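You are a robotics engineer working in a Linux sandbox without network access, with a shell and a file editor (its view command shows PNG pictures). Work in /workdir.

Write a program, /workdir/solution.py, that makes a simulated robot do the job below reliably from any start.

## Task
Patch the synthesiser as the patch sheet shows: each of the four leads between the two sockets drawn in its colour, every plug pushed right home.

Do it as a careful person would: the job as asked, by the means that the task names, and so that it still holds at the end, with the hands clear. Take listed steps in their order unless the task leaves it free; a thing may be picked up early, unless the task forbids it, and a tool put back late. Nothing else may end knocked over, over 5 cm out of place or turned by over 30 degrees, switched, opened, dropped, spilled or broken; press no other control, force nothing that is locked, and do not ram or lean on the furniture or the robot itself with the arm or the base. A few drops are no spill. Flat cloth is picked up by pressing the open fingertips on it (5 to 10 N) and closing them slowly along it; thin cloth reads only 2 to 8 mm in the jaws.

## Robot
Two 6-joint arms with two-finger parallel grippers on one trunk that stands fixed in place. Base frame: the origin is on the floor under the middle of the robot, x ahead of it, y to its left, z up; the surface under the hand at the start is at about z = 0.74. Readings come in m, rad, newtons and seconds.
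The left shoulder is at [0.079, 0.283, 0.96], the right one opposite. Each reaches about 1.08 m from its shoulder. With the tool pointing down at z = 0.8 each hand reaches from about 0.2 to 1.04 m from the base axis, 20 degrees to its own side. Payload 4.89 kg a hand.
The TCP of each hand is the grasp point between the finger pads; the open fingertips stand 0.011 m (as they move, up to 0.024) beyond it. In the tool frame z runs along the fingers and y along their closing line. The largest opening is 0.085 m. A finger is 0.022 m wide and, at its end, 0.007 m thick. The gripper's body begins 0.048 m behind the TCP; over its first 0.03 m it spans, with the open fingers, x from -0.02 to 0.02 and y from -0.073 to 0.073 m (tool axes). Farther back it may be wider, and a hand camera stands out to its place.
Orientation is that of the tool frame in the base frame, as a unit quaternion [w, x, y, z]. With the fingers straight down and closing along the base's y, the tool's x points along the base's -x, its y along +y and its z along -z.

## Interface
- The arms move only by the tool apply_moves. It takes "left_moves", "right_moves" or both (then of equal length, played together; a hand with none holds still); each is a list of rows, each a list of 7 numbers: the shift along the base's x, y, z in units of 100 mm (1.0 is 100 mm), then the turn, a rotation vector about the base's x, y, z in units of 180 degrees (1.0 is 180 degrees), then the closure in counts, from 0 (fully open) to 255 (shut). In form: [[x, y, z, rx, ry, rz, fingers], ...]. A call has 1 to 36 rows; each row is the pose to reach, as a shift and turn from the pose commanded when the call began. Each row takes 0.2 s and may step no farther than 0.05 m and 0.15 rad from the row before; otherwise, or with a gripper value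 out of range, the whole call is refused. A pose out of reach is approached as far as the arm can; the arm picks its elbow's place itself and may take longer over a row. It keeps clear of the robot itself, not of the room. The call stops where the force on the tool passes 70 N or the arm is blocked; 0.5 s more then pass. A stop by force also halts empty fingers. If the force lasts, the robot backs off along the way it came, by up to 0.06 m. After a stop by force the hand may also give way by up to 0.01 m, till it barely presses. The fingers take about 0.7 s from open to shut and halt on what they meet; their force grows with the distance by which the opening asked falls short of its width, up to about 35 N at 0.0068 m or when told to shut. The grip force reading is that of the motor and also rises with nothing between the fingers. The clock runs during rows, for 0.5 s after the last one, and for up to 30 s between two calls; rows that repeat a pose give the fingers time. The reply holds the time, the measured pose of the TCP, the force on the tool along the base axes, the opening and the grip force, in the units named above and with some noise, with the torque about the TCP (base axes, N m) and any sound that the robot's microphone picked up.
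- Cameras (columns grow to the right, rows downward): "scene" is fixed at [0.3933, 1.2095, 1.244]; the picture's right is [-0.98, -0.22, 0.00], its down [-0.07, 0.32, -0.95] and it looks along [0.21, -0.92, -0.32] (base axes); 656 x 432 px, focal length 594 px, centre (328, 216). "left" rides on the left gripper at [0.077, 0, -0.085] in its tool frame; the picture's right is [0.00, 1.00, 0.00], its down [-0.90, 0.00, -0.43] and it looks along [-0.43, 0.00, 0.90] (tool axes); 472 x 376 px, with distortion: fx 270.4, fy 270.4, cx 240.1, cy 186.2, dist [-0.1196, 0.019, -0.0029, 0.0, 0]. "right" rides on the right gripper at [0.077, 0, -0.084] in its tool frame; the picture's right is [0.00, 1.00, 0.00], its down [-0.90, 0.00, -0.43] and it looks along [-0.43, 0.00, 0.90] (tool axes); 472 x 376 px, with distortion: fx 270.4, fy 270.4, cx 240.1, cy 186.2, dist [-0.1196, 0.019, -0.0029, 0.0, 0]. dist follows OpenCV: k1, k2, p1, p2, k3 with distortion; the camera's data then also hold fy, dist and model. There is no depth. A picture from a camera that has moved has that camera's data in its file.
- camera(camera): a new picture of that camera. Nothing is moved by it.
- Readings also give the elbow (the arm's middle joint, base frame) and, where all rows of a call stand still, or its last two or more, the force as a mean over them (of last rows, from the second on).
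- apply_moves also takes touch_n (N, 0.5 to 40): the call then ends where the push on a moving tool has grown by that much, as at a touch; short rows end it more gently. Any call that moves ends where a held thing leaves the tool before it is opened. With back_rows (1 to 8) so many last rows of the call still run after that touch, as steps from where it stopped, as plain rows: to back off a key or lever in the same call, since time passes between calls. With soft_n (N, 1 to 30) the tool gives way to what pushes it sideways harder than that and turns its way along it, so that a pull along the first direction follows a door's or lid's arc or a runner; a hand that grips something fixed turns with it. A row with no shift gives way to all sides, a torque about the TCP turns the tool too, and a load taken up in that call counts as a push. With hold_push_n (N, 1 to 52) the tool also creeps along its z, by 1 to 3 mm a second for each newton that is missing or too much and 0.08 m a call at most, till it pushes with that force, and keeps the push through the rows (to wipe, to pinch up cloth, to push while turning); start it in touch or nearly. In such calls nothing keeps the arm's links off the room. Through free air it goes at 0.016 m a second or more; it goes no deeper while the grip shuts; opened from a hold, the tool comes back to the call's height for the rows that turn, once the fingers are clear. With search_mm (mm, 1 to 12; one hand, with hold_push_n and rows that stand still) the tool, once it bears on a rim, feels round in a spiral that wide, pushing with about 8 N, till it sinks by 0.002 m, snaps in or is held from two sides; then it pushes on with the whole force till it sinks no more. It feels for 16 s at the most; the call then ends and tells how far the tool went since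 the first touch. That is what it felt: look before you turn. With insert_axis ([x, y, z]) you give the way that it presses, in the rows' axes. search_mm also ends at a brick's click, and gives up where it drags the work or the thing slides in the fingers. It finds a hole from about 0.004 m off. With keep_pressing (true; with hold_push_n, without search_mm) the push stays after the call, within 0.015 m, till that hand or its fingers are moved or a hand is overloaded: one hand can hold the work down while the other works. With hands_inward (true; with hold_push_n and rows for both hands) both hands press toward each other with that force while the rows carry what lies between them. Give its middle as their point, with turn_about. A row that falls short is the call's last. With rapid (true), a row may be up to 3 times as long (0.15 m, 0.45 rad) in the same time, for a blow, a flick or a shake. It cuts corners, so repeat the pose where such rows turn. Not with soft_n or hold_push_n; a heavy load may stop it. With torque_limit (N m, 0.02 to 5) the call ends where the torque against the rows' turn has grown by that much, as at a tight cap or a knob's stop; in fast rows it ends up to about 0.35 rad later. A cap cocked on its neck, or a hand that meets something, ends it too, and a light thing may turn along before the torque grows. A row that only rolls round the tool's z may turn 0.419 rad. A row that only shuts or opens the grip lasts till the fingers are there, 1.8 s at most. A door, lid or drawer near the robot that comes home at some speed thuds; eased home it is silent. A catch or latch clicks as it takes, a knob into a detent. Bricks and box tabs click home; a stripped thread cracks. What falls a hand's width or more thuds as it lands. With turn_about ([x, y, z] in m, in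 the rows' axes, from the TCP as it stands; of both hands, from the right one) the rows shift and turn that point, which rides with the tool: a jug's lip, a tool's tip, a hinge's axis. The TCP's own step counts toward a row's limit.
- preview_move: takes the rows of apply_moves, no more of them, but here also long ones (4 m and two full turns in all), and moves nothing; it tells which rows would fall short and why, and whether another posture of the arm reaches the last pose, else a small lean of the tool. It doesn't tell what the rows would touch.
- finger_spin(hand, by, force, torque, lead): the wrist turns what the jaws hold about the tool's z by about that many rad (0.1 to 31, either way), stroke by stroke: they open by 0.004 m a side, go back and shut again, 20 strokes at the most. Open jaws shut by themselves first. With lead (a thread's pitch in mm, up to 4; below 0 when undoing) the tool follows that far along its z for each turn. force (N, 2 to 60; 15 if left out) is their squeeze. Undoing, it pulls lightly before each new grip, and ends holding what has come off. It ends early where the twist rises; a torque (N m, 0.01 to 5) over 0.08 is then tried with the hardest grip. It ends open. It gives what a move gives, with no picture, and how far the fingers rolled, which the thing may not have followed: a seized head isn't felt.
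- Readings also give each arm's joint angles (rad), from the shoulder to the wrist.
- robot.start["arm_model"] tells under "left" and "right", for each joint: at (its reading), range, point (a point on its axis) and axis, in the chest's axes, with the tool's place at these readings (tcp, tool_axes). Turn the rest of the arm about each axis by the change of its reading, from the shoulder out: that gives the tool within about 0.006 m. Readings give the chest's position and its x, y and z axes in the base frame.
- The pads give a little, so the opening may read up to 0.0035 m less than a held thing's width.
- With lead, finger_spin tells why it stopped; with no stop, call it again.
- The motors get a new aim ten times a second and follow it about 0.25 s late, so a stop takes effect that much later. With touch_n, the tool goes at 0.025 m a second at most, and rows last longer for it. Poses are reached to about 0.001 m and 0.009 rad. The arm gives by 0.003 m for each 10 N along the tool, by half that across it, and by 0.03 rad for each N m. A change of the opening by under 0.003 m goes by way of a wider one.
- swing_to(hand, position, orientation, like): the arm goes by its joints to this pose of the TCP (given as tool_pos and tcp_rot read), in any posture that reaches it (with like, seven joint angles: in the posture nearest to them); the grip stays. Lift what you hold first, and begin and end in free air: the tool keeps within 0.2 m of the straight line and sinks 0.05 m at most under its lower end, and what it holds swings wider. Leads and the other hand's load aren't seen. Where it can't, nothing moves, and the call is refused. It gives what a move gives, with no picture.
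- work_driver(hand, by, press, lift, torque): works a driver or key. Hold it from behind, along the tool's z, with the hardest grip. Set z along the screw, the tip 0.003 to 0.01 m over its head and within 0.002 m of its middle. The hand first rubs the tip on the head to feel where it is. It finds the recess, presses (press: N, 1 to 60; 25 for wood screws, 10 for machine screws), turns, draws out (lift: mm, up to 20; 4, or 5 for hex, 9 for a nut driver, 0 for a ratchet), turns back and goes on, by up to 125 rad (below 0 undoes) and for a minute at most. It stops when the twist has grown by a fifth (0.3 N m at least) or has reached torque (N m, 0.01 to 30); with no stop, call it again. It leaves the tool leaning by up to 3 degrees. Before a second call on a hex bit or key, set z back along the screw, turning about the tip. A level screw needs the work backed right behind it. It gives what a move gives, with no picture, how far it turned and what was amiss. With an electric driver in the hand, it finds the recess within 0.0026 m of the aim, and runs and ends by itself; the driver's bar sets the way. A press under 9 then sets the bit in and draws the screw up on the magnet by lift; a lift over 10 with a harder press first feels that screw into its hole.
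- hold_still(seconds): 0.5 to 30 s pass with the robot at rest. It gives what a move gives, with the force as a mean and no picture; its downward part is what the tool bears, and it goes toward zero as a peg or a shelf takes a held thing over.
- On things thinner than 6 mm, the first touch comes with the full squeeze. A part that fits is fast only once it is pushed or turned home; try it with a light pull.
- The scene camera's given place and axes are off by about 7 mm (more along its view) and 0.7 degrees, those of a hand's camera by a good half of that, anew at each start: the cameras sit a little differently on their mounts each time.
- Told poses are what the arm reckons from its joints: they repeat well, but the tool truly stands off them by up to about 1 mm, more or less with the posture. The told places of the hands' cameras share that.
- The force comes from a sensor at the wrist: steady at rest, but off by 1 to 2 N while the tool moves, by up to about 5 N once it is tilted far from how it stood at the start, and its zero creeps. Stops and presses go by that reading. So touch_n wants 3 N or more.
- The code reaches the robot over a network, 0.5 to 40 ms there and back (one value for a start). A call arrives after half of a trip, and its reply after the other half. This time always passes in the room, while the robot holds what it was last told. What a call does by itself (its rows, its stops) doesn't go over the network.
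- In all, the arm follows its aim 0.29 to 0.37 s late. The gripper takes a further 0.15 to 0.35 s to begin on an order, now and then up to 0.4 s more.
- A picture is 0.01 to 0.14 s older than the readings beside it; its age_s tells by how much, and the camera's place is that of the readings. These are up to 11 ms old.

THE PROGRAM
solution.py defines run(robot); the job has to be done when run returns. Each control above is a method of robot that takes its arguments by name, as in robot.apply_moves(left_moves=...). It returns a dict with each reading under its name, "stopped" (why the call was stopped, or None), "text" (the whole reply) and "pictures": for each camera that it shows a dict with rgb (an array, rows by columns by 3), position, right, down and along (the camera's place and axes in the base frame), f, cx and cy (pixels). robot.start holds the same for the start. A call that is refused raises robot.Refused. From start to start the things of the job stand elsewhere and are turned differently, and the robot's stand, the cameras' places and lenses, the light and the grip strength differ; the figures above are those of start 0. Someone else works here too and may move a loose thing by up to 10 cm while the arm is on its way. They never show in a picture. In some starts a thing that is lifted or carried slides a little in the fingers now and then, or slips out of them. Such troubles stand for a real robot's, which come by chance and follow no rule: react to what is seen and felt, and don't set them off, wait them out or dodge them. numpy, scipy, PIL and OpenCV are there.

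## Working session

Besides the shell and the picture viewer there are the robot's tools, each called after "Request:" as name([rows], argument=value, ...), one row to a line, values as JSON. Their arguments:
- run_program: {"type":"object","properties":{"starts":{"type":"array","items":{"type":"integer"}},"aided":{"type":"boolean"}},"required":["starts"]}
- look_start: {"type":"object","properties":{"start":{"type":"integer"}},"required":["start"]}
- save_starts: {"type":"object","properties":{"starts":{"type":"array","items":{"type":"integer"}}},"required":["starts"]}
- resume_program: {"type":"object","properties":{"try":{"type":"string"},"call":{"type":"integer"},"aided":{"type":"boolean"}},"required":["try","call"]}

Start 0 reads:
time: 0.0
left_tool_pos: [0.7008, 0.3715, 1.0558]
left_tcp_rot: [0.0, 0.001, 1.0, 0.0]
left_contact_force: [0.0, 0.0, 0.0]
left_wrist_torque: [0.0, 0.0, 0.0]
left_width: 0.0853
left_gripper_force: 0.1
left_joint angles: [-0.134, 0.339, 0.0, 1.393, 1.731, 1.571, -0.136]
left_elbow: [0.2011, 0.432, 1.3611]
right_tool_pos: [0.5509, -0.1071, 1.0322]
right_tcp_rot: [0.0, 0.001, 1.0, 0.0]
right_contact_force: [0.0, 0.0, 0.0]
right_wrist_torque: [0.0, 0.0, 0.0]
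right_width: 0.0853
right_gripper_force: 0.1
right_joint angles: [0.335, 0.208, 0.0, 1.625, 1.834, 1.571, 0.337]
right_elbow: [0.1411, -0.384, 1.376]
chest position: [-0.0001, 0.0, 0.9601]
chest axes: [[1.0, 0.0, 0.0], [0.0, 1.0, 0.0], [0.0, 0.0, 1.0]]
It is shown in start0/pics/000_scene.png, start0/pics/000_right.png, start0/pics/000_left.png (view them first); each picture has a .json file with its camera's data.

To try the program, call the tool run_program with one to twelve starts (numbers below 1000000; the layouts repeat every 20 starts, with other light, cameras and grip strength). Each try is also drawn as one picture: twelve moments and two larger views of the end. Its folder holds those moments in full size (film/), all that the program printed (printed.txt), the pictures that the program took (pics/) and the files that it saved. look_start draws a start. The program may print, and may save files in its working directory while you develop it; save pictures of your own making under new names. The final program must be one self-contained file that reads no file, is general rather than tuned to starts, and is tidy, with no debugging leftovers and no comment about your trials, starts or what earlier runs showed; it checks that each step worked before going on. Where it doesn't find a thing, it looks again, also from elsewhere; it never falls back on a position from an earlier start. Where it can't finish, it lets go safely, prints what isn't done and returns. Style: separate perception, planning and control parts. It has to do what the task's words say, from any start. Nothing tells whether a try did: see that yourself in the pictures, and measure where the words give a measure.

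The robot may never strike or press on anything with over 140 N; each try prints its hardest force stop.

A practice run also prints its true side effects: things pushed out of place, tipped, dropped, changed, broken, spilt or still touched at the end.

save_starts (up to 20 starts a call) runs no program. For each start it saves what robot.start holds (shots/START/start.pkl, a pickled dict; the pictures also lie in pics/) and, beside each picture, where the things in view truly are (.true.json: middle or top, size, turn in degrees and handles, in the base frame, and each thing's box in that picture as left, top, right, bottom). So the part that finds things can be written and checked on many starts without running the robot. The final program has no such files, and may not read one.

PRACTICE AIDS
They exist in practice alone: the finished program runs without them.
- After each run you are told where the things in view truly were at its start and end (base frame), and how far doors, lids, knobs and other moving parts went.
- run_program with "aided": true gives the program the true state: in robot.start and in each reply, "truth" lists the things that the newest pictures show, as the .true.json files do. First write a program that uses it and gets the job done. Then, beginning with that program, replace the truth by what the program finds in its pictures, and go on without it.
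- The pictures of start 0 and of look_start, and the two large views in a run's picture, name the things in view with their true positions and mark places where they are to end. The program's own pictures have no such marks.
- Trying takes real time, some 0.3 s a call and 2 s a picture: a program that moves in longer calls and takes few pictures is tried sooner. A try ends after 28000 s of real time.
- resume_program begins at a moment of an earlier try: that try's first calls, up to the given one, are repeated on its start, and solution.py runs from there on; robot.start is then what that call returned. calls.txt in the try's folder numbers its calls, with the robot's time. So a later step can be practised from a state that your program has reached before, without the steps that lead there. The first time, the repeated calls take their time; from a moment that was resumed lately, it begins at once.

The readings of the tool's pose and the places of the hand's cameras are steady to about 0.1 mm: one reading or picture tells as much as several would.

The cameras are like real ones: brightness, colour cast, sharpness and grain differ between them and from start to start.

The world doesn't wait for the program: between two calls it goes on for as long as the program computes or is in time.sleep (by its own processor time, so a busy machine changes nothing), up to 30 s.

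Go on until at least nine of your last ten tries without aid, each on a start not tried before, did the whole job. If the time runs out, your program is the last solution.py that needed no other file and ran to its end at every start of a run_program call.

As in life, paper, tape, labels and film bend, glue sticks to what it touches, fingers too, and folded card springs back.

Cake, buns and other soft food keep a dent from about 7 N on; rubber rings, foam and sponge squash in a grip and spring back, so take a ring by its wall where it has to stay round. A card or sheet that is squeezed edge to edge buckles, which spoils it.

```bash
cd /workdir; ls -laR . | head -50; cat start0/pics/*.json; nproc; free -g; python3 -c "import cv2,scipy,numpy;print(cv2.__version__,scipy.__version__,numpy.__version__)"; pip list 2>/dev/null | head -50
```

```text
.:
total 16
drwxr-xr-x  4 agent agent 4096 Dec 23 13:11 .
drwxr-xr-x 22 root  root  4096 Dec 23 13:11 ..
drwxr-xr-x  2 agent agent 4096 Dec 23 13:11 pics
drwxr-xr-x  3 agent agent 4096 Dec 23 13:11 start0

./pics:
total 8
drwxr-xr-x 2 agent agent 4096 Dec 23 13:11 .
drwxr-xr-x 4 agent agent 4096 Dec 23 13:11 ..

./start0:
total 12
drwxr-xr-x 3 agent agent 4096 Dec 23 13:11 .
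drwxr-xr-x 4 agent agent 4096 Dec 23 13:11 ..
drwxr-xr-x 2 agent agent 4096 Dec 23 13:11 pics

./start0/pics:
total 864
drwxr-xr-x 2 agent agent   4096 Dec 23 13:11 .
drwxr-xr-x 3 agent agent   4096 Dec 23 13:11 ..
-rw-r--r-- 1 agent agent    267 Jan  1  1970 000_left.json
-rw-r--r-- 1 agent agent 249170 Jan  1  1970 000_left.png
-rw-r--r-- 1 agent agent    270 Jan  1  1970 000_right.json
-rw-r--r-- 1 agent agent 224361 Jan  1  1970 000_right.png
-rw-r--r-- 1 agent agent    198 Jan  1  1970 000_scene.json
-rw-r--r-- 1 agent agent 385195 Jan  1  1970 000_scene.png
{"position": [0.6238, 0.371, 1.1404], "right": [0.0004, 1.0, 0.0002], "down": [0.9022, -0.0005, 0.4313], "along": [0.4313, -0.0, -0.9022], "f": 270.4, "cx": 240.1, "cy": 186.2, "fy": 270.4, "dist": [-0.1196, 0.019, -0.0029, 0.0, 0], "model": "radial", "age_s": 0.035}{"position": [0.4744, -0.107, 1.1169], "right": [0.0006, 1.0, 0.0016], "down": [0.9021, -0.0012, 0.4316], "along": [0.4316, 0.0012, -0.9021], "f": 270.4, "cx": 240.1, "cy": 186.2, "fy": 270.4, "dist": [-0.1196, 0.019, -0.0029, 0.0, 0], "model": "radial", "age_s": 0.025}{"position": [0.3933, 1.2095, 1.244], "right": [-0.9757, -0.2191, 0.0], "down": [-0.0711, 0.3167, -0.9459], "along": [0.2073, -0.9229, -0.3246], "f": 593.5, "cx": 328.0, "cy": 216.0, "age_s": 0.061}2
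               total        used        free      shared  buff/cache   available
Mem:               3           0           3           0           0           3
Swap:              0           0           0
4.12.0 1.16.1 2.3.5
```

View /workdir/start0/pics/000_scene.png

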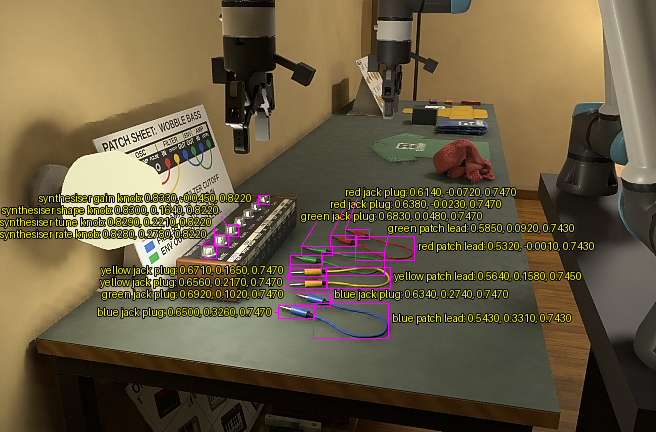

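View /workdir/start0/pics/000_right.png

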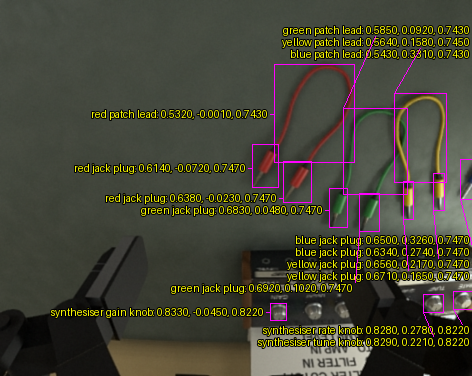

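View /workdir/start0/pics/000_left.png

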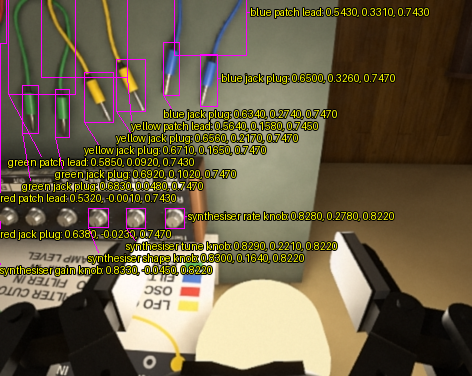

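Request:
save_starts(starts=[0,1,2,3,4,5,6,7,8,9,10,11,12,13,14,15,16,17,18,19])

```text
shots/0: start.pkl, pics/000_scene.true.json, pics/000_right.true.json, pics/000_left.true.json
shots/1: start.pkl, pics/000_scene.true.json, pics/000_right.true.json, pics/000_left.true.json
shots/2: start.pkl, pics/000_scene.true.json, pics/000_right.true.json, pics/000_left.true.json
shots/3: start.pkl, pics/000_scene.true.json, pics/000_right.true.json, pics/000_left.true.json
shots/4: start.pkl, pics/000_scene.true.json, pics/000_right.true.json, pics/000_left.true.json
shots/5: start.pkl, pics/000_scene.true.json, pics/000_right.true.json, pics/000_left.true.json
shots/6: start.pkl, pics/000_scene.true.json, pics/000_right.true.json, pics/000_left.true.json
shots/7: start.pkl, pics/000_scene.true.json, pics/000_right.true.json, pics/000_left.true.json
shots/8: start.pkl, pics/000_scene.true.json, pics/000_right.true.json, pics/000_left.true.json
shots/9: start.pkl, pics/000_scene.true.json, pics/000_right.true.json, pics/000_left.true.json
shots/10: start.pkl, pics/000_scene.true.json, pics/000_right.true.json, pics/000_left.true.json
shots/11: start.pkl, pics/000_scene.true.json, pics/000_right.true.json, pics/000_left.true.json
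shots/12: start.pkl, pics/000_scene.true.json, pics/000_right.true.json, pics/000_left.true.json
shots/13: start.pkl, pics/000_scene.true.json, pics/000_right.true.json, pics/000_left.true.json
shots/14: start.pkl, pics/000_scene.true.json, pics/000_right.true.json, pics/000_left.true.json
shots/15: start.pkl, pics/000_scene.true.json, pics/000_right.true.json, pics/000_left.true.json
shots/16: start.pkl, pics/000_scene.true.json, pics/000_right.true.json, pics/000_left.true.json
shots/17: start.pkl, pics/000_scene.true.json, pics/000_right.true.json, pics/000_left.true.json
shots/18: start.pkl, pics/000_scene.true.json, pics/000_right.true.json, pics/000_left.true.json
shots/19: start.pkl, pics/000_scene.true.json, pics/000_right.true.json, pics/000_left.true.json
```

```bash
cd /workdir; ls -R shots/0; cat shots/0/pics/000_scene.true.json; python3 -c "
import pickle
d=pickle.load(open('shots/0/start.pkl','rb'))
for k,v in d.items():
    if k=='pictures':
        for c,p in v.items(): print(c,{a:(b if a!='rgb' else b.shape) for a,b in p.items()})
    else: print(k,':',v)
"
```

```text
shots/0:
pics
start.pkl

shots/0/pics:
000_left.json
000_left.png
000_left.true.json
000_right.json
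000_right.png
000_right.true.json
000_scene.json
000_scene.png
000_scene.true.json
{"time_s": 0.0, "things": [{"name": "blue patch lead", "centre": [0.543, 0.331, 0.743], "corners": [[0.492, 0.324, 0.742], [0.602, 0.284, 0.747], [0.617, 0.336, 0.747], [0.506, 0.37, 0.742]], "top_z": 0.747, "box": [313, 303, 388, 338]}, {"name": "blue jack plug", "centre": [0.65, 0.326, 0.747], "size": [0.014, 0.014, 0.072], "yaw": 73.0, "tilt": 90, "foot_top_z": [0.74, 0.754], "box": [278, 305, 314, 318]}, {"name": "blue jack plug", "centre": [0.634, 0.274, 0.747], "size": [0.014, 0.014, 0.072], "yaw": 73.0, "tilt": 90, "foot_top_z": [0.74, 0.754], "box": [295, 293, 330, 306]}, {"name": "yellow patch lead", "centre": [0.564, 0.158, 0.745], "corners": [[0.514, 0.174, 0.742], [0.529, 0.119, 0.746], [0.638, 0.155, 0.747], [0.624, 0.205, 0.747]], "top_z": 0.748, "box": [326, 267, 390, 288]}, {"name": "yellow jack plug", "centre": [0.656, 0.217, 0.747], "size": [0.014, 0.014, 0.072], "yaw": 111.0, "tilt": 90, "foot_top_z": [0.74, 0.754], "box": [289, 280, 327, 288]}, {"name": "yellow jack plug", "centre": [0.671, 0.165, 0.747], "size": [0.014, 0.014, 0.072], "yaw": 107.0, "tilt": 89, "foot_top_z": [0.738, 0.756], "box": [290, 268, 326, 276]}, {"name": "green patch lead", "centre": [0.585, 0.092, 0.743], "corners": [[0.538, 0.068, 0.742], [0.65, 0.054, 0.747], [0.658, 0.107, 0.747], [0.549, 0.128, 0.742]], "top_z": 0.747, "box": [321, 252, 384, 275]}, {"name": "green jack plug", "centre": [0.692, 0.102, 0.747], "size": [0.014, 0.014, 0.072], "yaw": 81.0, "tilt": 90, "foot_top_z": [0.74, 0.754], "box": [290, 255, 322, 264]}, {"name": "green jack plug", "centre": [0.683, 0.048, 0.747], "size": [0.014, 0.014, 0.072], "yaw": 81.0, "tilt": 90, "foot_top_z": [0.74, 0.754], "box": [301, 246, 332, 255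]}, {"name": "red patch lead", "centre": [0.532, -0.001, 0.743], "corners": [[0.478, -0.006, 0.742], [0.583, -0.057, 0.747], [0.607, -0.008, 0.747], [0.504, 0.041, 0.742]], "top_z": 0.747, "box": [355, 236, 414, 260]}, {"name": "red jack plug", "centre": [0.638, -0.023, 0.747], "size": [0.014, 0.014, 0.072], "yaw": 64.0, "tilt": 90, "foot_top_z": [0.74, 0.754], "box": [330, 235, 356, 246]}, {"name": "red jack plug", "centre": [0.614, -0.072, 0.747], "size": [0.014, 0.014, 0.072], "yaw": 64.0, "tilt": 90, "foot_top_z": [0.74, 0.754], "box": [345, 229, 369, 239]}, {"name": "synthesiser rate knob", "centre": [0.828, 0.278, 0.822], "handles": [[0.828, 0.278, 0.825]], "moves": "turns", "axis": [0.0, 0.0, -1.0], "pivot": [0.828, 0.278, 0.815], "now": 135.0, "shut_open": [0.0, 270.0], "box": [201, 245, 216, 258]}, {"name": "synthesiser tune knob", "centre": [0.829, 0.221, 0.822], "handles": [[0.829, 0.221, 0.825]], "moves": "turns", "axis": [0.0, 0.0, -1.0], "pivot": [0.829, 0.221, 0.815], "now": 135.0, "shut_open": [0.0, 270.0], "box": [214, 234, 228, 246]}, {"name": "synthesiser shape knob", "centre": [0.83, 0.164, 0.822], "handles": [[0.83, 0.164, 0.825]], "moves": "turns", "axis": [0.0, 0.0, -1.0], "pivot": [0.83, 0.164, 0.815], "now": 135.0, "shut_open": [0.0, 270.0], "box": [225, 224, 238, 236]}, {"name": "synthesiser gain knob", "centre": [0.833, -0.045, 0.822], "handles": [[0.833, -0.045, 0.825]], "moves": "turns", "axis": [0.0, 0.0, -1.0], "pivot": [0.833, -0.045, 0.815], "now": 135.0, "shut_open": [0.0, 270.0], "box": [258, 195, 269, 204]}]}stopped : None
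text : time: 0.0
left_tool_pos: [0.7008, 0.3715, 1.0558]
left_tcp_rot: [0.0, 0.001, 1.0, 0.0]
left_contact_force: [0.0, 0.0, 0.0]
left_wrist_torque: [0.0, 0.0, 0.0]
left_width: 0.0853
left_gripper_force: 0.1
left_joint angles: [-0.134, 0.339, 0.0, 1.393, 1.731, 1.571, -0.136]
left_elbow: [0.2011, 0.432, 1.3611]
right_tool_pos: [0.5509, -0.1071, 1.0322]
right_tcp_rot: [0.0, 0.001, 1.0, 0.0]
right_contact_force: [0.0, 0.0, 0.0]
right_wrist_torque: [0.0, 0.0, 0.0]
right_width: 0.0853
right_gripper_force: 0.1
right_joint angles: [0.335, 0.208, 0.0, 1.625, 1.834, 1.571, 0.337]
right_elbow: [0.1411, -0.384, 1.376]
chest position: [-0.0001, 0.0, 0.9601]
chest axes: [[1.0, 0.0, 0.0], [0.0, 1.0, 0.0], [0.0, 0.0, 1.0]]
time : 0.0
left_tool_pos : [0.7008, 0.3715, 1.0558]
left_tcp_rot : [0.0, 0.001, 1.0, 0.0]
left_contact_force : [0.0, 0.0, 0.0]
left_wrist_torque : [0.0, 0.0, 0.0]
left_width : 0.0853
left_gripper_force : 0.1
left_joint angles : [-0.134, 0.339, 0.0, 1.393, 1.731, 1.571, -0.136]
left_elbow : [0.2011, 0.432, 1.3611]
right_tool_pos : [0.5509, -0.1071, 1.0322]
right_tcp_rot : [0.0, 0.001, 1.0, 0.0]
right_contact_force : [0.0, 0.0, 0.0]
right_wrist_torque : [0.0, 0.0, 0.0]
right_width : 0.0853
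right_gripper_force : 0.1
right_joint angles : [0.335, 0.208, 0.0, 1.625, 1.834, 1.571, 0.337]
right_elbow : [0.1411, -0.384, 1.376]
chest position : [-0.0001, 0.0, 0.9601]
chest axes : [[1.0, 0.0, 0.0], [0.0, 1.0, 0.0], [0.0, 0.0, 1.0]]
scene {'position': array([0.3933, 1.2095, 1.244 ]), 'right': array([-0.9757, -0.2191,  0.    ]), 'down': array([-0.0711,  0.3167, -0.9459]), 'along': array([ 0.2073, -0.9229, -0.3246]), 'f': 593.5, 'cx': 328.0, 'cy': 216.0, 'age_s': 0.061, 'rgb': (432, 656, 3)}
right {'position': array([ 0.4744, -0.107 ,  1.1169]), 'right': array([6.0e-04, 1.0e+00, 1.6e-03]), 'down': array([ 0.9021, -0.0012,  0.4316]), 'along': array([ 0.4316,  0.0012, -0.9021]), 'f': 270.4, 'cx': 240.1, 'cy': 186.2, 'fy': 270.4, 'dist': array([-0.1196,  0.019 , -0.0029,  0.    ,  0.    ]), 'model': 'radial', 'age_s': 0.025, 'rgb': (376, 472, 3)}
left {'position': array([0.6238, 0.371 , 1.1404]), 'right': array([4.e-04, 1.e+00, 2.e-04]), 'down': array([ 9.022e-01, -5.000e-04,  4.313e-01]), 'along': array([ 0.4313, -0.    , -0.9022]), 'f': 270.4, 'cx': 240.1, 'cy': 186.2, 'fy': 270.4, 'dist': array([-0.1196,  0.019 , -0.0029,  0.    ,  0.    ]), 'model': 'radial', 'age_s': 0.035, 'rgb': (376, 472, 3)}
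arm_model : {'left': {'at': [-0.13439, 0.33912, 0.0, 1.39295, 1.73206, 1.57027, -0.13561], 'range': [[-2.96706, 2.96706], [-1.65806, 1.95477], [0.0, 0.0], [0.03491, 2.86234], [-1.15192, 4.76475], [-2.96706, 2.96706], [-3.05433, 3.05433]], 'point': [[0.06, 0.42, 0.0], [0.0785, 0.2832, 0.0], [0.0785, 0.2832, 0.0], [0.201, 0.432, 0.4008], [0.5845, 0.4839, 0.3379], [0.6015, 0.358, 0.3379], [0.7006, 0.3713, 0.2379]], 'axis': [[0.0, 0.0, -1.0], [-0.134, 0.991, 0.0], [0.0, 0.0, 0.0], [-0.134, 0.991, 0.0], [0.134, -0.991, 0.0], [0.991, 0.134, 0.0001], [-0.0001, 0.0005, 1.0]], 'slides': [False, False, False, False, False, False, False], 'tcp': [0.7006, 0.3713, 0.0958], 'tool_axes': [[-1.0, 0.0012, -0.0001], [0.0012, 1.0, -0.0005], [0.0001, -0.0005, -1.0]]}, 'right': {'at': [0.3351, 0.20822, 0.0, 1.62508, 1.83399, 1.57045, 0.33667], 'range': [[-2.96706, 2.96706], [-1.65806, 1.95477], [0.0, 0.0], [0.03491, 2.86234], [-1.15192, 4.76475], [-2.96706, 2.96706], [-3.05433, 3.05433]], 'point': [[0.06, -0.42, 0.0], [0.0146, -0.2897, 0.0], [0.0146, -0.2897, 0.0], [0.1407, -0.3845, 0.4158], [0.4982, -0.26, 0.3141], [0.4565, -0.1401, 0.3141], [0.5509, -0.1072, 0.2141]], 'axis': [[0.0, 0.0, 1.0], [-0.3288, 0.9444, 0.0], [0.0, 0.0, 0.0], [-0.3288, 0.9444, 0.0], [0.3288, -0.9444, 0.0], [-0.9444, -0.3288, -0.0006], [0.0004, 0.0006, -1.0]], 'slides': [False, False, False, False, False, False, False], 'tcp': [0.551, -0.1071, 0.0721], 'tool_axes': [[-1.0, 0.0017, -0.0004], [0.0017, 1.0, 0.0006], [0.0004, 0.0006, -1.0]]}}
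```

```bash
cd /workdir; mkdir -p dev tmp; cat > dev/mont.py <<'E'
import sys,cv2,numpy as np
def mont(ims,cols,scale=1.0,labels=None):
    ims=[cv2.resize(i,None,fx=scale,fy=scale,interpolation=cv2.INTER_AREA if scale<1 else cv2.INTER_CUBIC) for i in ims]
    h=max(i.shape[0] for i in ims);w=max(i.shape[1] for i in ims)
    rows=(len(ims)+cols-1)//cols
    o=np.zeros((rows*h,cols*w,3),np.uint8)
    for k,i in enumerate(ims):
        if i.ndim==2:i=cv2.cvtColor(i,cv2.COLOR_GRAY2BGR)
        o[k//cols*h:k//cols*h+i.shape[0],k%cols*w:k%cols*w+i.shape[1]]=i
        if labels: cv2.putText(o,str(labels[k]),(k%cols*w+3,k//cols*h+14),0,0.45,(0,255,255),1)
    return o
if __name__=='__main__':
    out,cols,scale=sys.argv[1],int(sys.argv[2]),float(sys.argv[3])
    cv2.imwrite(out,mont([cv2.imread(f) for f in sys.argv[4:]],cols,scale,[f[-22:] for f in sys.argv[4:]]))
E
python3 dev/mont.py tmp/a.png 3 0.9 shots/{0,1,2,3,4,5,6,7,8}/pics/000_scene.png
```

```text
(no output)
```

View /workdir/tmp/a.png

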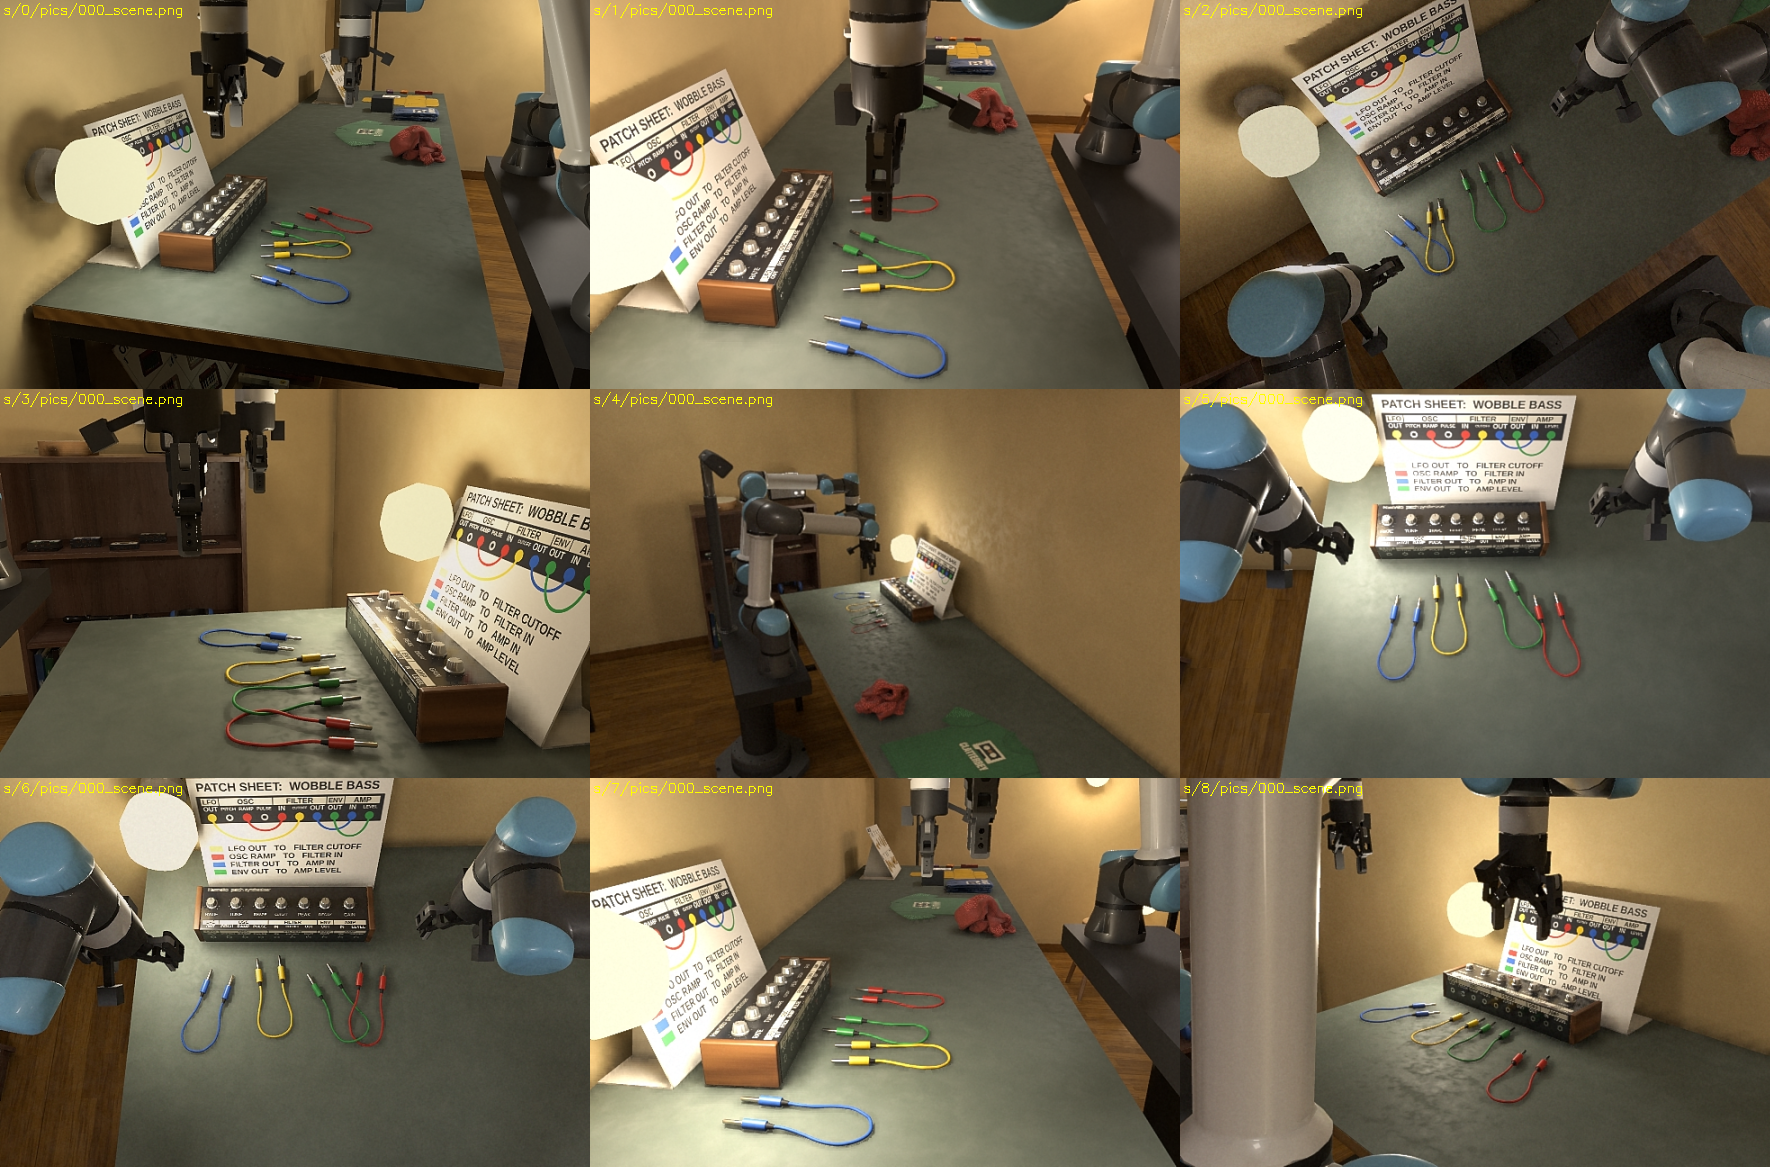

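```bash
cd /workdir; python3 dev/mont.py tmp/a.png 4 0.7 shots/{9,10,11,12,13,14,15,16,17,18,19}/pics/000_scene.png; python3 - <<'E'
import json,pickle,glob
import numpy as np
names=set()
for s in range(20):
    th={}
    d=pickle.load(open(f'shots/{s}/start.pkl','rb'))
    for c in ['scene','left','right']:
        for t in json.load(open(f'shots/{s}/pics/000_{c}.true.json'))['things']:
            th[(t['name'],tuple(t['centre']))]=t; names.add(t['name'])
    print(s,d['left_tool_pos'],d['right_tool_pos'],d['chest position'],d['pictures']['left']['f'],d['pictures']['left']['rgb'].shape, d['pictures']['left']['dist'] if 'dist' in d['pictures']['left'] else None,d['pictures']['left'].get('model'))
    print('   ',[(n[12:16],c) for (n,c) in th if 'rate' in n or 'gain' in n])
    print('   ',[(n[0],c[:2],t['yaw']) for (n,c),t in th.items() if 'plug' in n])
print(names)
E
```

```text
0 [0.7008, 0.3715, 1.0558] [0.5509, -0.1071, 1.0322] [-0.0001, 0.0, 0.9601] 270.4 (376, 472, 3) [-0.1196  0.019  -0.0029  0.      0.    ] radial
    [('rate', (0.828, 0.278, 0.822)), ('gain', (0.833, -0.045, 0.822))]
    [('b', (0.65, 0.326), 73.0), ('b', (0.634, 0.274), 73.0), ('y', (0.656, 0.217), 111.0), ('y', (0.671, 0.165), 107.0), ('g', (0.692, 0.102), 81.0), ('g', (0.683, 0.048), 81.0), ('r', (0.638, -0.023), 64.0), ('r', (0.614, -0.072), 64.0)]
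1 [0.5365, 0.2752, 1.0103] [0.5277, -0.189, 1.1105] [-0.0, -0.0001, 0.9601] 270.4 (376, 472, 3) [-0.1196  0.019  -0.0029  0.      0.    ] radial
    [('rate', (0.777, 0.191, 0.822)), ('gain', (0.777, -0.132, 0.822))]
    [('b', (0.617, 0.261), 80.0), ('b', (0.607, 0.208), 80.0), ('y', (0.592, 0.124), 104.0), ('y', (0.604, 0.072), 103.0), ('g', (0.642, 0.009), 63.0), ('g', (0.617, -0.039), 63.0), ('r', (0.626, -0.141), 106.0), ('r', (0.64, -0.193), 106.0)]
2 [0.5418, 0.1445, 1.0921] [0.627, -0.3564, 1.085] [-0.0001, 0.0, 0.9598] 270.4 (376, 472, 3) [-0.1196  0.019  -0.0029  0.      0.    ] radial
    [('gain', (0.823, -0.264, 0.822)), ('rate', (0.822, 0.059, 0.822))]
    [('b', (0.641, 0.127), 110.0), ('b', (0.66, 0.076), 108.0), ('y', (0.649, 0.015), 62.0), ('y', (0.641, -0.017), 70.0), ('g', (0.676, -0.117), 80.0), ('g', (0.666, -0.17), 80.0), ('r', (0.665, -0.226), 85.0), ('r', (0.661, -0.279), 85.0)]
3 [0.6531, 0.2217, 1.0283] [0.5333, -0.2599, 1.0211] [0.0002, -0.0002, 0.96] 270.4 (376, 472, 3) [-0.1196  0.019  -0.0029  0.      0.    ] radial
    [('rate', (0.888, 0.12, 0.822)), ('gain', (0.874, -0.203, 0.822))]
    [('b', (0.691, 0.125), 64.0), ('b', (0.667, 0.077), 64.0), ('y', (0.732, 0.02), 94.0), ('y', (0.736, -0.034), 94.0), ('g', (0.74, -0.08), 91.0), ('g', (0.731, -0.135), 93.0), ('r', (0.724, -0.202), 67.0), ('r', (0.716, -0.246), 74.0)]
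4 [0.6159, 0.2933, 1.1] [0.5428, -0.139, 1.0446] [0.0, -0.0, 0.96] 270.4 (376, 472, 3) [-0.1196  0.019  -0.0029  0.      0.    ] radial
    [('rate', (0.817, 0.228, 0.822)), ('gain', (0.826, -0.095, 0.822))]
    [('b', (0.663, 0.28), 68.0), ('b', (0.643, 0.23), 68.0), ('y', (0.676, 0.153), 92.0), ('y', (0.677, 0.099), 92.0), ('g', (0.635, 0.035), 106.0), ('g', (0.65, -0.016), 106.0), ('r', (0.621, -0.078), 97.0), ('r', (0.627, -0.132), 97.0)]
5 [0.5565, 0.2211, 1.0613] [0.6484, -0.3094, 1.0353] [0.0, -0.0001, 0.96] 270.4 (376, 472, 3) [-0.1196  0.019  -0.0029  0.      0.    ] radial
    [('gain', (0.78, -0.157, 0.822)), ('rate', (0.769, 0.166, 0.822))]
    [('b', (0.573, 0.144), 83.0), ('b', (0.567, 0.09), 83.0), ('y', (0.626, 0.049), 95.0), ('y', (0.63, -0.004), 95.0), ('g', (0.62, -0.084), 115.0), ('g', (0.642, -0.133), 114.0), ('r', (0.577, -0.193), 102.0), ('r', (0.585, -0.243), 103.0)]
6 [0.6339, 0.1608, 1.0729] [0.7044, -0.3582, 1.0174] [-0.0001, -0.0001, 0.96] 270.4 (376, 472, 3) [-0.1196  0.019  -0.0029  0.      0.    ] radial
    [('gain', (0.874, -0.213, 0.822)), ('rate', (0.881, 0.11, 0.822))]
    [('b', (0.709, 0.128), 73.0), ('b', (0.693, 0.077), 73.0), ('y', (0.733, 0.005), 96.0), ('y', (0.739, -0.049), 96.0), ('g', (0.693, -0.129), 117.0), ('g', (0.719, -0.177), 117.0), ('r', (0.717, -0.237), 79.0), ('r', (0.708, -0.291), 79.0)]
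7 [0.4785, 0.2921, 1.0955] [0.5513, -0.101, 1.0164] [-0.0001, -0.0, 0.9601] 270.4 (376, 472, 3) [-0.1196  0.019  -0.0029  0.      0.    ] radial
    [('gain', (0.828, -0.048, 0.822))]
    [('b', (0.763, 0.402), 87.0), ('b', (0.76, 0.348), 87.0), ('y', (0.655, 0.223), 96.0), ('y', (0.66, 0.169), 96.0), ('g', (0.697, 0.119), 83.0), ('g', (0.69, 0.065), 83.0), ('r', (0.674, -0.039), 85.0), ('r', (0.67, -0.093), 85.0)]
8 [0.5965, 0.4365, 1.1069] [0.5481, -0.1201, 1.073] [-0.0001, -0.0001, 0.9598] 270.4 (376, 472, 3) [-0.1196  0.019  -0.0029  0.      0.    ] radial
    [('rate', (0.873, 0.314, 0.822)), ('gain', (0.881, -0.009, 0.822))]
    [('b', (0.721, 0.337), 59.0), ('b', (0.694, 0.291), 59.0), ('y', (0.74, 0.22), 90.0), ('y', (0.741, 0.166), 90.0), ('g', (0.743, 0.127), 99.0), ('g', (0.751, 0.074), 99.0), ('r', (0.682, -0.021), 106.0), ('r', (0.698, -0.073), 107.0)]
9 [0.5091, 0.2346, 1.0959] [0.6677, -0.3223, 1.0686] [0.0001, 0.0001, 0.9601] 270.4 (376, 472, 3) [-0.1196  0.019  -0.0029  0.      0.    ] radial
    [('gain', (0.777, -0.144, 0.822)), ('rate', (0.776, 0.179, 0.822))]
    [('b', (0.609, 0.203), 108.0), ('b', (0.625, 0.151), 108.0), ('y', (0.601, 0.029), 104.0), ('y', (0.614, -0.023), 104.0), ('g', (0.611, -0.068), 97.0), ('g', (0.612, -0.104), 106.0), ('r', (0.618, -0.174), 90.0), ('r', (0.619, -0.216), 92.0)]
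10 [0.5046, 0.2441, 1.0575] [0.5645, -0.2157, 1.0509] [-0.0, 0.0001, 0.9601] 270.4 (376, 472, 3) [-0.1196  0.019  -0.0029  0.      0.    ] radial
    [('gain', (0.782, -0.164, 0.822)), ('rate', (0.779, 0.159, 0.822))]
    [('b', (0.631, 0.215), 129.0), ('b', (0.665, 0.173), 129.0), ('y', (0.609, 0.082), 110.0), ('y', (0.629, 0.044), 113.0), ('g', (0.611, -0.034), 100.0), ('g', (0.616, -0.079), 103.0), ('r', (0.603, -0.138), 97.0), ('r', (0.613, -0.174), 103.0)]
11 [0.5445, 0.1319, 1.0141] [0.5945, -0.2913, 1.051] [0.0, 0.0001, 0.9601] 270.4 (376, 472, 3) [-0.1196  0.019  -0.0029  0.      0.    ] radial
    [('gain', (0.826, -0.229, 0.822)), ('rate', (0.815, 0.094, 0.822))]
    [('b', (0.669, 0.154), 69.0), ('b', (0.649, 0.103), 69.0), ('y', (0.655, -0.011), 96.0), ('y', (0.661, -0.065), 96.0), ('g', (0.649, -0.122), 95.0), ('g', (0.654, -0.176), 95.0), ('r', (0.637, -0.253), 111.0), ('r', (0.657, -0.303), 111.0)]
12 [0.5815, 0.3829, 1.0888] [0.5937, -0.241, 1.0328] [-0.0, -0.0001, 0.96] 270.4 (376, 472, 3) [-0.1196  0.019  -0.0029  0.      0.    ] radial
    [('gain', (0.877, -0.066, 0.822)), ('rate', (0.889, 0.257, 0.822))]
    [('b', (0.731, 0.308), 80.0), ('b', (0.722, 0.254), 80.0), ('y', (0.713, 0.168), 117.0), ('y', (0.737, 0.12), 117.0), ('g', (0.718, 0.016), 111.0), ('g', (0.738, -0.034), 113.0), ('r', (0.646, -0.062), 122.0), ('r', (0.674, -0.117), 115.0)]
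13 [0.5652, 0.2069, 1.0614] [0.5293, -0.2759, 1.0151] [-0.0, -0.0001, 0.96] 270.4 (376, 472, 3) [-0.1196  0.019  -0.0029  0.      0.    ] radial
    [('rate', (0.778, 0.144, 0.822)), ('gain', (0.776, -0.179, 0.822))]
    [('b', (0.684, 0.24), 59.0), ('b', (0.656, 0.194), 59.0), ('y', (0.594, 0.091), 110.0), ('y', (0.612, 0.04), 110.0), ('g', (0.635, -0.031), 93.0), ('g', (0.637, -0.085), 93.0), ('r', (0.587, -0.148), 96.0), ('r', (0.592, -0.202), 96.0)]
14 [0.504, 0.2448, 1.0996] [0.6316, -0.2362, 1.109] [0.0001, 0.0001, 0.9597] 270.4 (376, 472, 3) [-0.1196  0.019  -0.0029  0.      0.    ] radial
    [('gain', (0.816, -0.064, 0.822)), ('rate', (0.833, 0.258, 0.822))]
    [('b', (0.678, 0.286), 59.0), ('b', (0.65, 0.239), 59.0), ('y', (0.686, 0.185), 87.0), ('y', (0.683, 0.131), 87.0), ('g', (0.68, 0.057), 67.0), ('g', (0.658, 0.008), 67.0), ('r', (0.645, -0.059), 102.0), ('r', (0.657, -0.111), 102.0)]
15 [0.6107, 0.2398, 1.0192] [0.569, -0.1902, 1.0955] [-0.0, -0.0001, 0.96] 270.4 (376, 472, 3) [-0.1196  0.019  -0.0029  0.      0.    ] radial
    [('rate', (0.764, 0.212, 0.822))]
    [('b', (0.595, 0.248), 89.0), ('b', (0.594, 0.194), 89.0), ('y', (0.593, 0.089), 100.0), ('y', (0.602, 0.037), 97.0), ('g', (0.593, -0.018), 81.0), ('g', (0.588, -0.065), 80.0), ('r', (0.565, -0.11), 86.0), ('r', (0.562, -0.163), 86.0)]
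16 [0.5191, 0.2127, 1.0948] [0.6957, -0.2853, 1.0186] [0.0, 0.0, 0.9599] 270.4 (376, 472, 3) [-0.1196  0.019  -0.0029  0.      0.    ] radial
    [('gain', (0.786, -0.132, 0.822)), ('rate', (0.784, 0.191, 0.822))]
    [('b', (0.593, 0.224), 58.0), ('b', (0.565, 0.178), 58.0), ('y', (0.651, 0.085), 104.0), ('y', (0.664, 0.033), 104.0), ('g', (0.608, -0.033), 85.0), ('g', (0.583, -0.097), 85.0), ('r', (0.635, -0.151), 65.0), ('r', (0.614, -0.199), 65.0)]
17 [0.5279, 0.1879, 1.0616] [0.6567, -0.2235, 1.038] [-0.0001, 0.0, 0.9601] 270.4 (376, 472, 3) [-0.1196  0.019  -0.0029  0.      0.    ] radial
    [('gain', (0.765, -0.168, 0.822))]
    [('b', (0.622, 0.235), 82.0), ('b', (0.615, 0.182), 83.0), ('y', (0.6, 0.123), 115.0), ('y', (0.607, 0.065), 111.0), ('g', (0.638, 0.008), 79.0), ('g', (0.627, -0.045), 77.0), ('r', (0.611, -0.121), 88.0), ('r', (0.609, -0.174), 88.0)]
18 [0.5257, 0.1951, 1.0962] [0.5117, -0.229, 1.0777] [-0.0001, -0.0001, 0.9599] 270.4 (376, 472, 3) [-0.1196  0.019  -0.0029  0.      0.    ] radial
    [('gain', (0.777, -0.159, 0.822)), ('rate', (0.789, 0.164, 0.822))]
    [('b', (0.647, 0.227), 99.0), ('b', (0.656, 0.174), 99.0), ('y', (0.604, 0.12), 96.0), ('y', (0.609, 0.066), 93.0), ('g', (0.652, 0.0), 75.0), ('g', (0.635, -0.051), 74.0), ('r', (0.636, -0.137), 95.0), ('r', (0.641, -0.191), 95.0)]
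19 [0.5453, 0.1289, 1.0994] [0.4998, -0.2536, 1.0452] [-0.0, 0.0001, 0.96] 270.4 (376, 472, 3) [-0.1196  0.019  -0.0029  0.      0.    ] radial
    [('rate', (0.821, 0.119, 0.822)), ('gain', (0.837, -0.204, 0.822))]
    [('b', (0.678, 0.108), 54.0), ('b', (0.647, 0.064), 54.0), ('y', (0.653, 0.001), 69.0), ('y', (0.634, -0.049), 69.0), ('g', (0.695, -0.105), 93.0), ('g', (0.697, -0.159), 93.0), ('r', (0.654, -0.217), 96.0), ('r', (0.66, -0.27), 96.0)]
{'green patch lead', 'synthesiser shape knob', 'yellow jack plug', 'synthesiser gain knob', 'red jack plug', 'synthesiser tune knob', 'green jack plug', 'synthesiser decay knob', 'synthesiser rate knob', 'synthesiser peak knob', 'synthesiser cutoff knob', 'red patch lead', 'blue patch lead', 'blue jack plug', 'yellow patch lead'}
```

View /workdir/tmp/a.png

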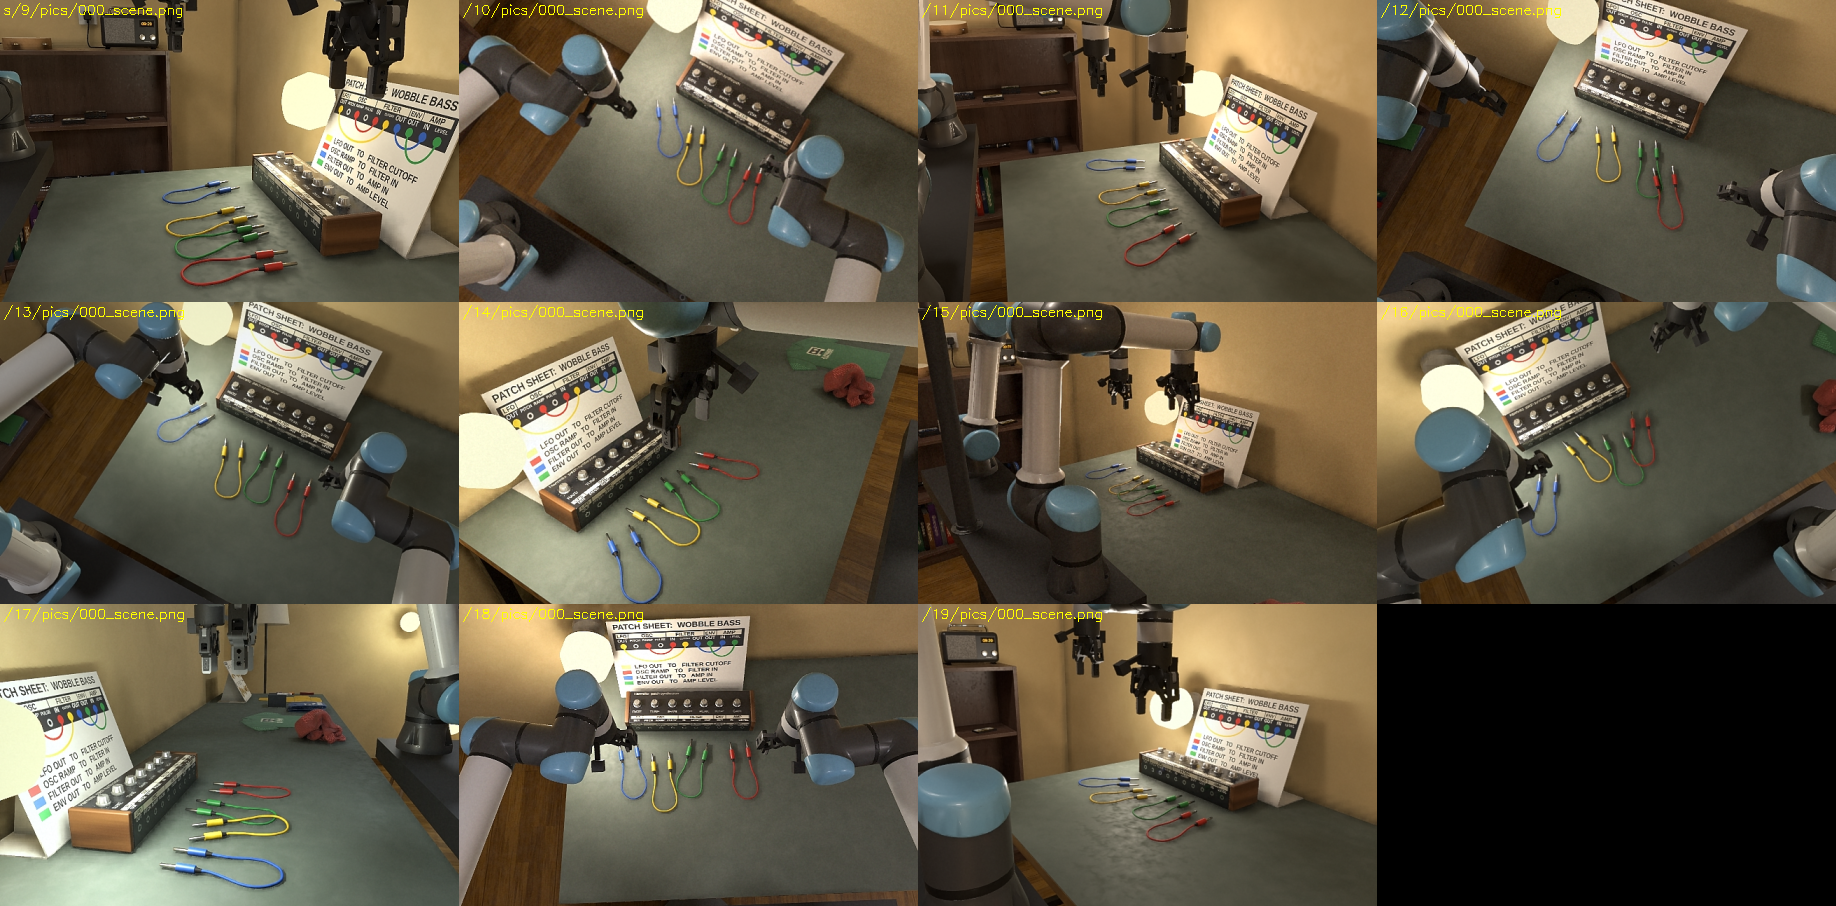

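```bash
cd /workdir; cat > dev/base.py <<'E'
import numpy as np, cv2, pickle
from scipy.spatial.transform import Rotation as Rot
R0=np.diag([-1.,1,-1])
def ori(yaw=0,pitch=0):
    return Rot.from_euler('z',yaw,degrees=True).as_matrix()@Rot.from_euler('y',-pitch,degrees=True).as_matrix()@R0
class H:
    def __init__(s,robot,side,st):
        s.r=robot;s.side=side;s.st=st;s.g=0
    def pos(s): return np.array(s.st['last'][s.side+'_tool_pos'])
    def rot(s):
        q=s.st['last'][s.side+'_tcp_rot'];return Rot.from_quat([*q[1:],q[0]]).as_matrix()
    def call(s,rows,**k):
        r=s.r.apply_moves(**{s.side+'_moves':rows},**k);s.st['last']=r
        print(s.side,'t',r['time'],r[s.side+'_tool_pos'],np.round(Rot.from_matrix(s.rot()@R0).as_euler('xyz',degrees=True),2),'F',r[s.side+'_contact_force'],'T',r[s.side+'_wrist_torque'],'w',r[s.side+'_width'],r[s.side+'_gripper_force'],r['stopped'],list(r['pictures']),[l for l in r['text'].split('\n') if not l.startswith(('left_','right_','time','chest'))])
        return r
    def go(s,p=None,R=None,g=None,step=0.04,hold=0,**k):
        d=np.zeros(3) if p is None else np.array(p)-s.pos()
        rv=np.zeros(3) if R is None else Rot.from_matrix(R@s.rot().T).as_rotvec()
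        if g is not None:s.g=g
        n=int(max(1,np.ceil(np.linalg.norm(d)/step),np.ceil(np.linalg.norm(rv)/0.13)))
        rows=[[*map(float,d*10*i/n),*map(float,rv/np.pi*i/n),s.g] for i in range(1,n+1)]
        rows+=[rows[-1]]*hold
        return s.call(rows,**k)
    def pic(s,tag,cam=None):
        r=s.r.camera(camera=cam or s.side)
        pickle.dump(r,open(f'{tag}.pkl','wb'));return r
E
cat dev/base.py > solution.py; cat >> solution.py <<'E'
def run(robot):
    st={'last':robot.start}
    L=H(robot,'left',st);R=H(robot,'right',st)
    R.go([0.5,-0.4,1.05])
    L.go([0.6,0.1,1.05],ori(0,0));r=L.pic('a0');print(r.keys());print(r['text'])
    L.go([0.65,0.1,1.05],ori(0,-20));L.pic('a1')
    L.go([0.65,0.1,1.0],ori(0,30));L.pic('a2')
    L.go([0.75,0.11,0.98],ori(0,45));L.pic('a3')
    L.go([0.63,0.11,0.82],ori(0,35));L.pic('a4')
    L.go([0.72,0.2,0.79],ori(0,25));L.pic('a5')
    L.go([0.72,0.2,0.79],ori(0,0));L.pic('a6')
    L.go([0.64,0.329,0.82],ori(-17,0));L.pic('a7')
    L.go([0.64,0.329,0.78],ori(-17,0),g=150,hold=5);L.pic('a8')
    L.pic('s','scene')
E
```

```text
(no output)
```

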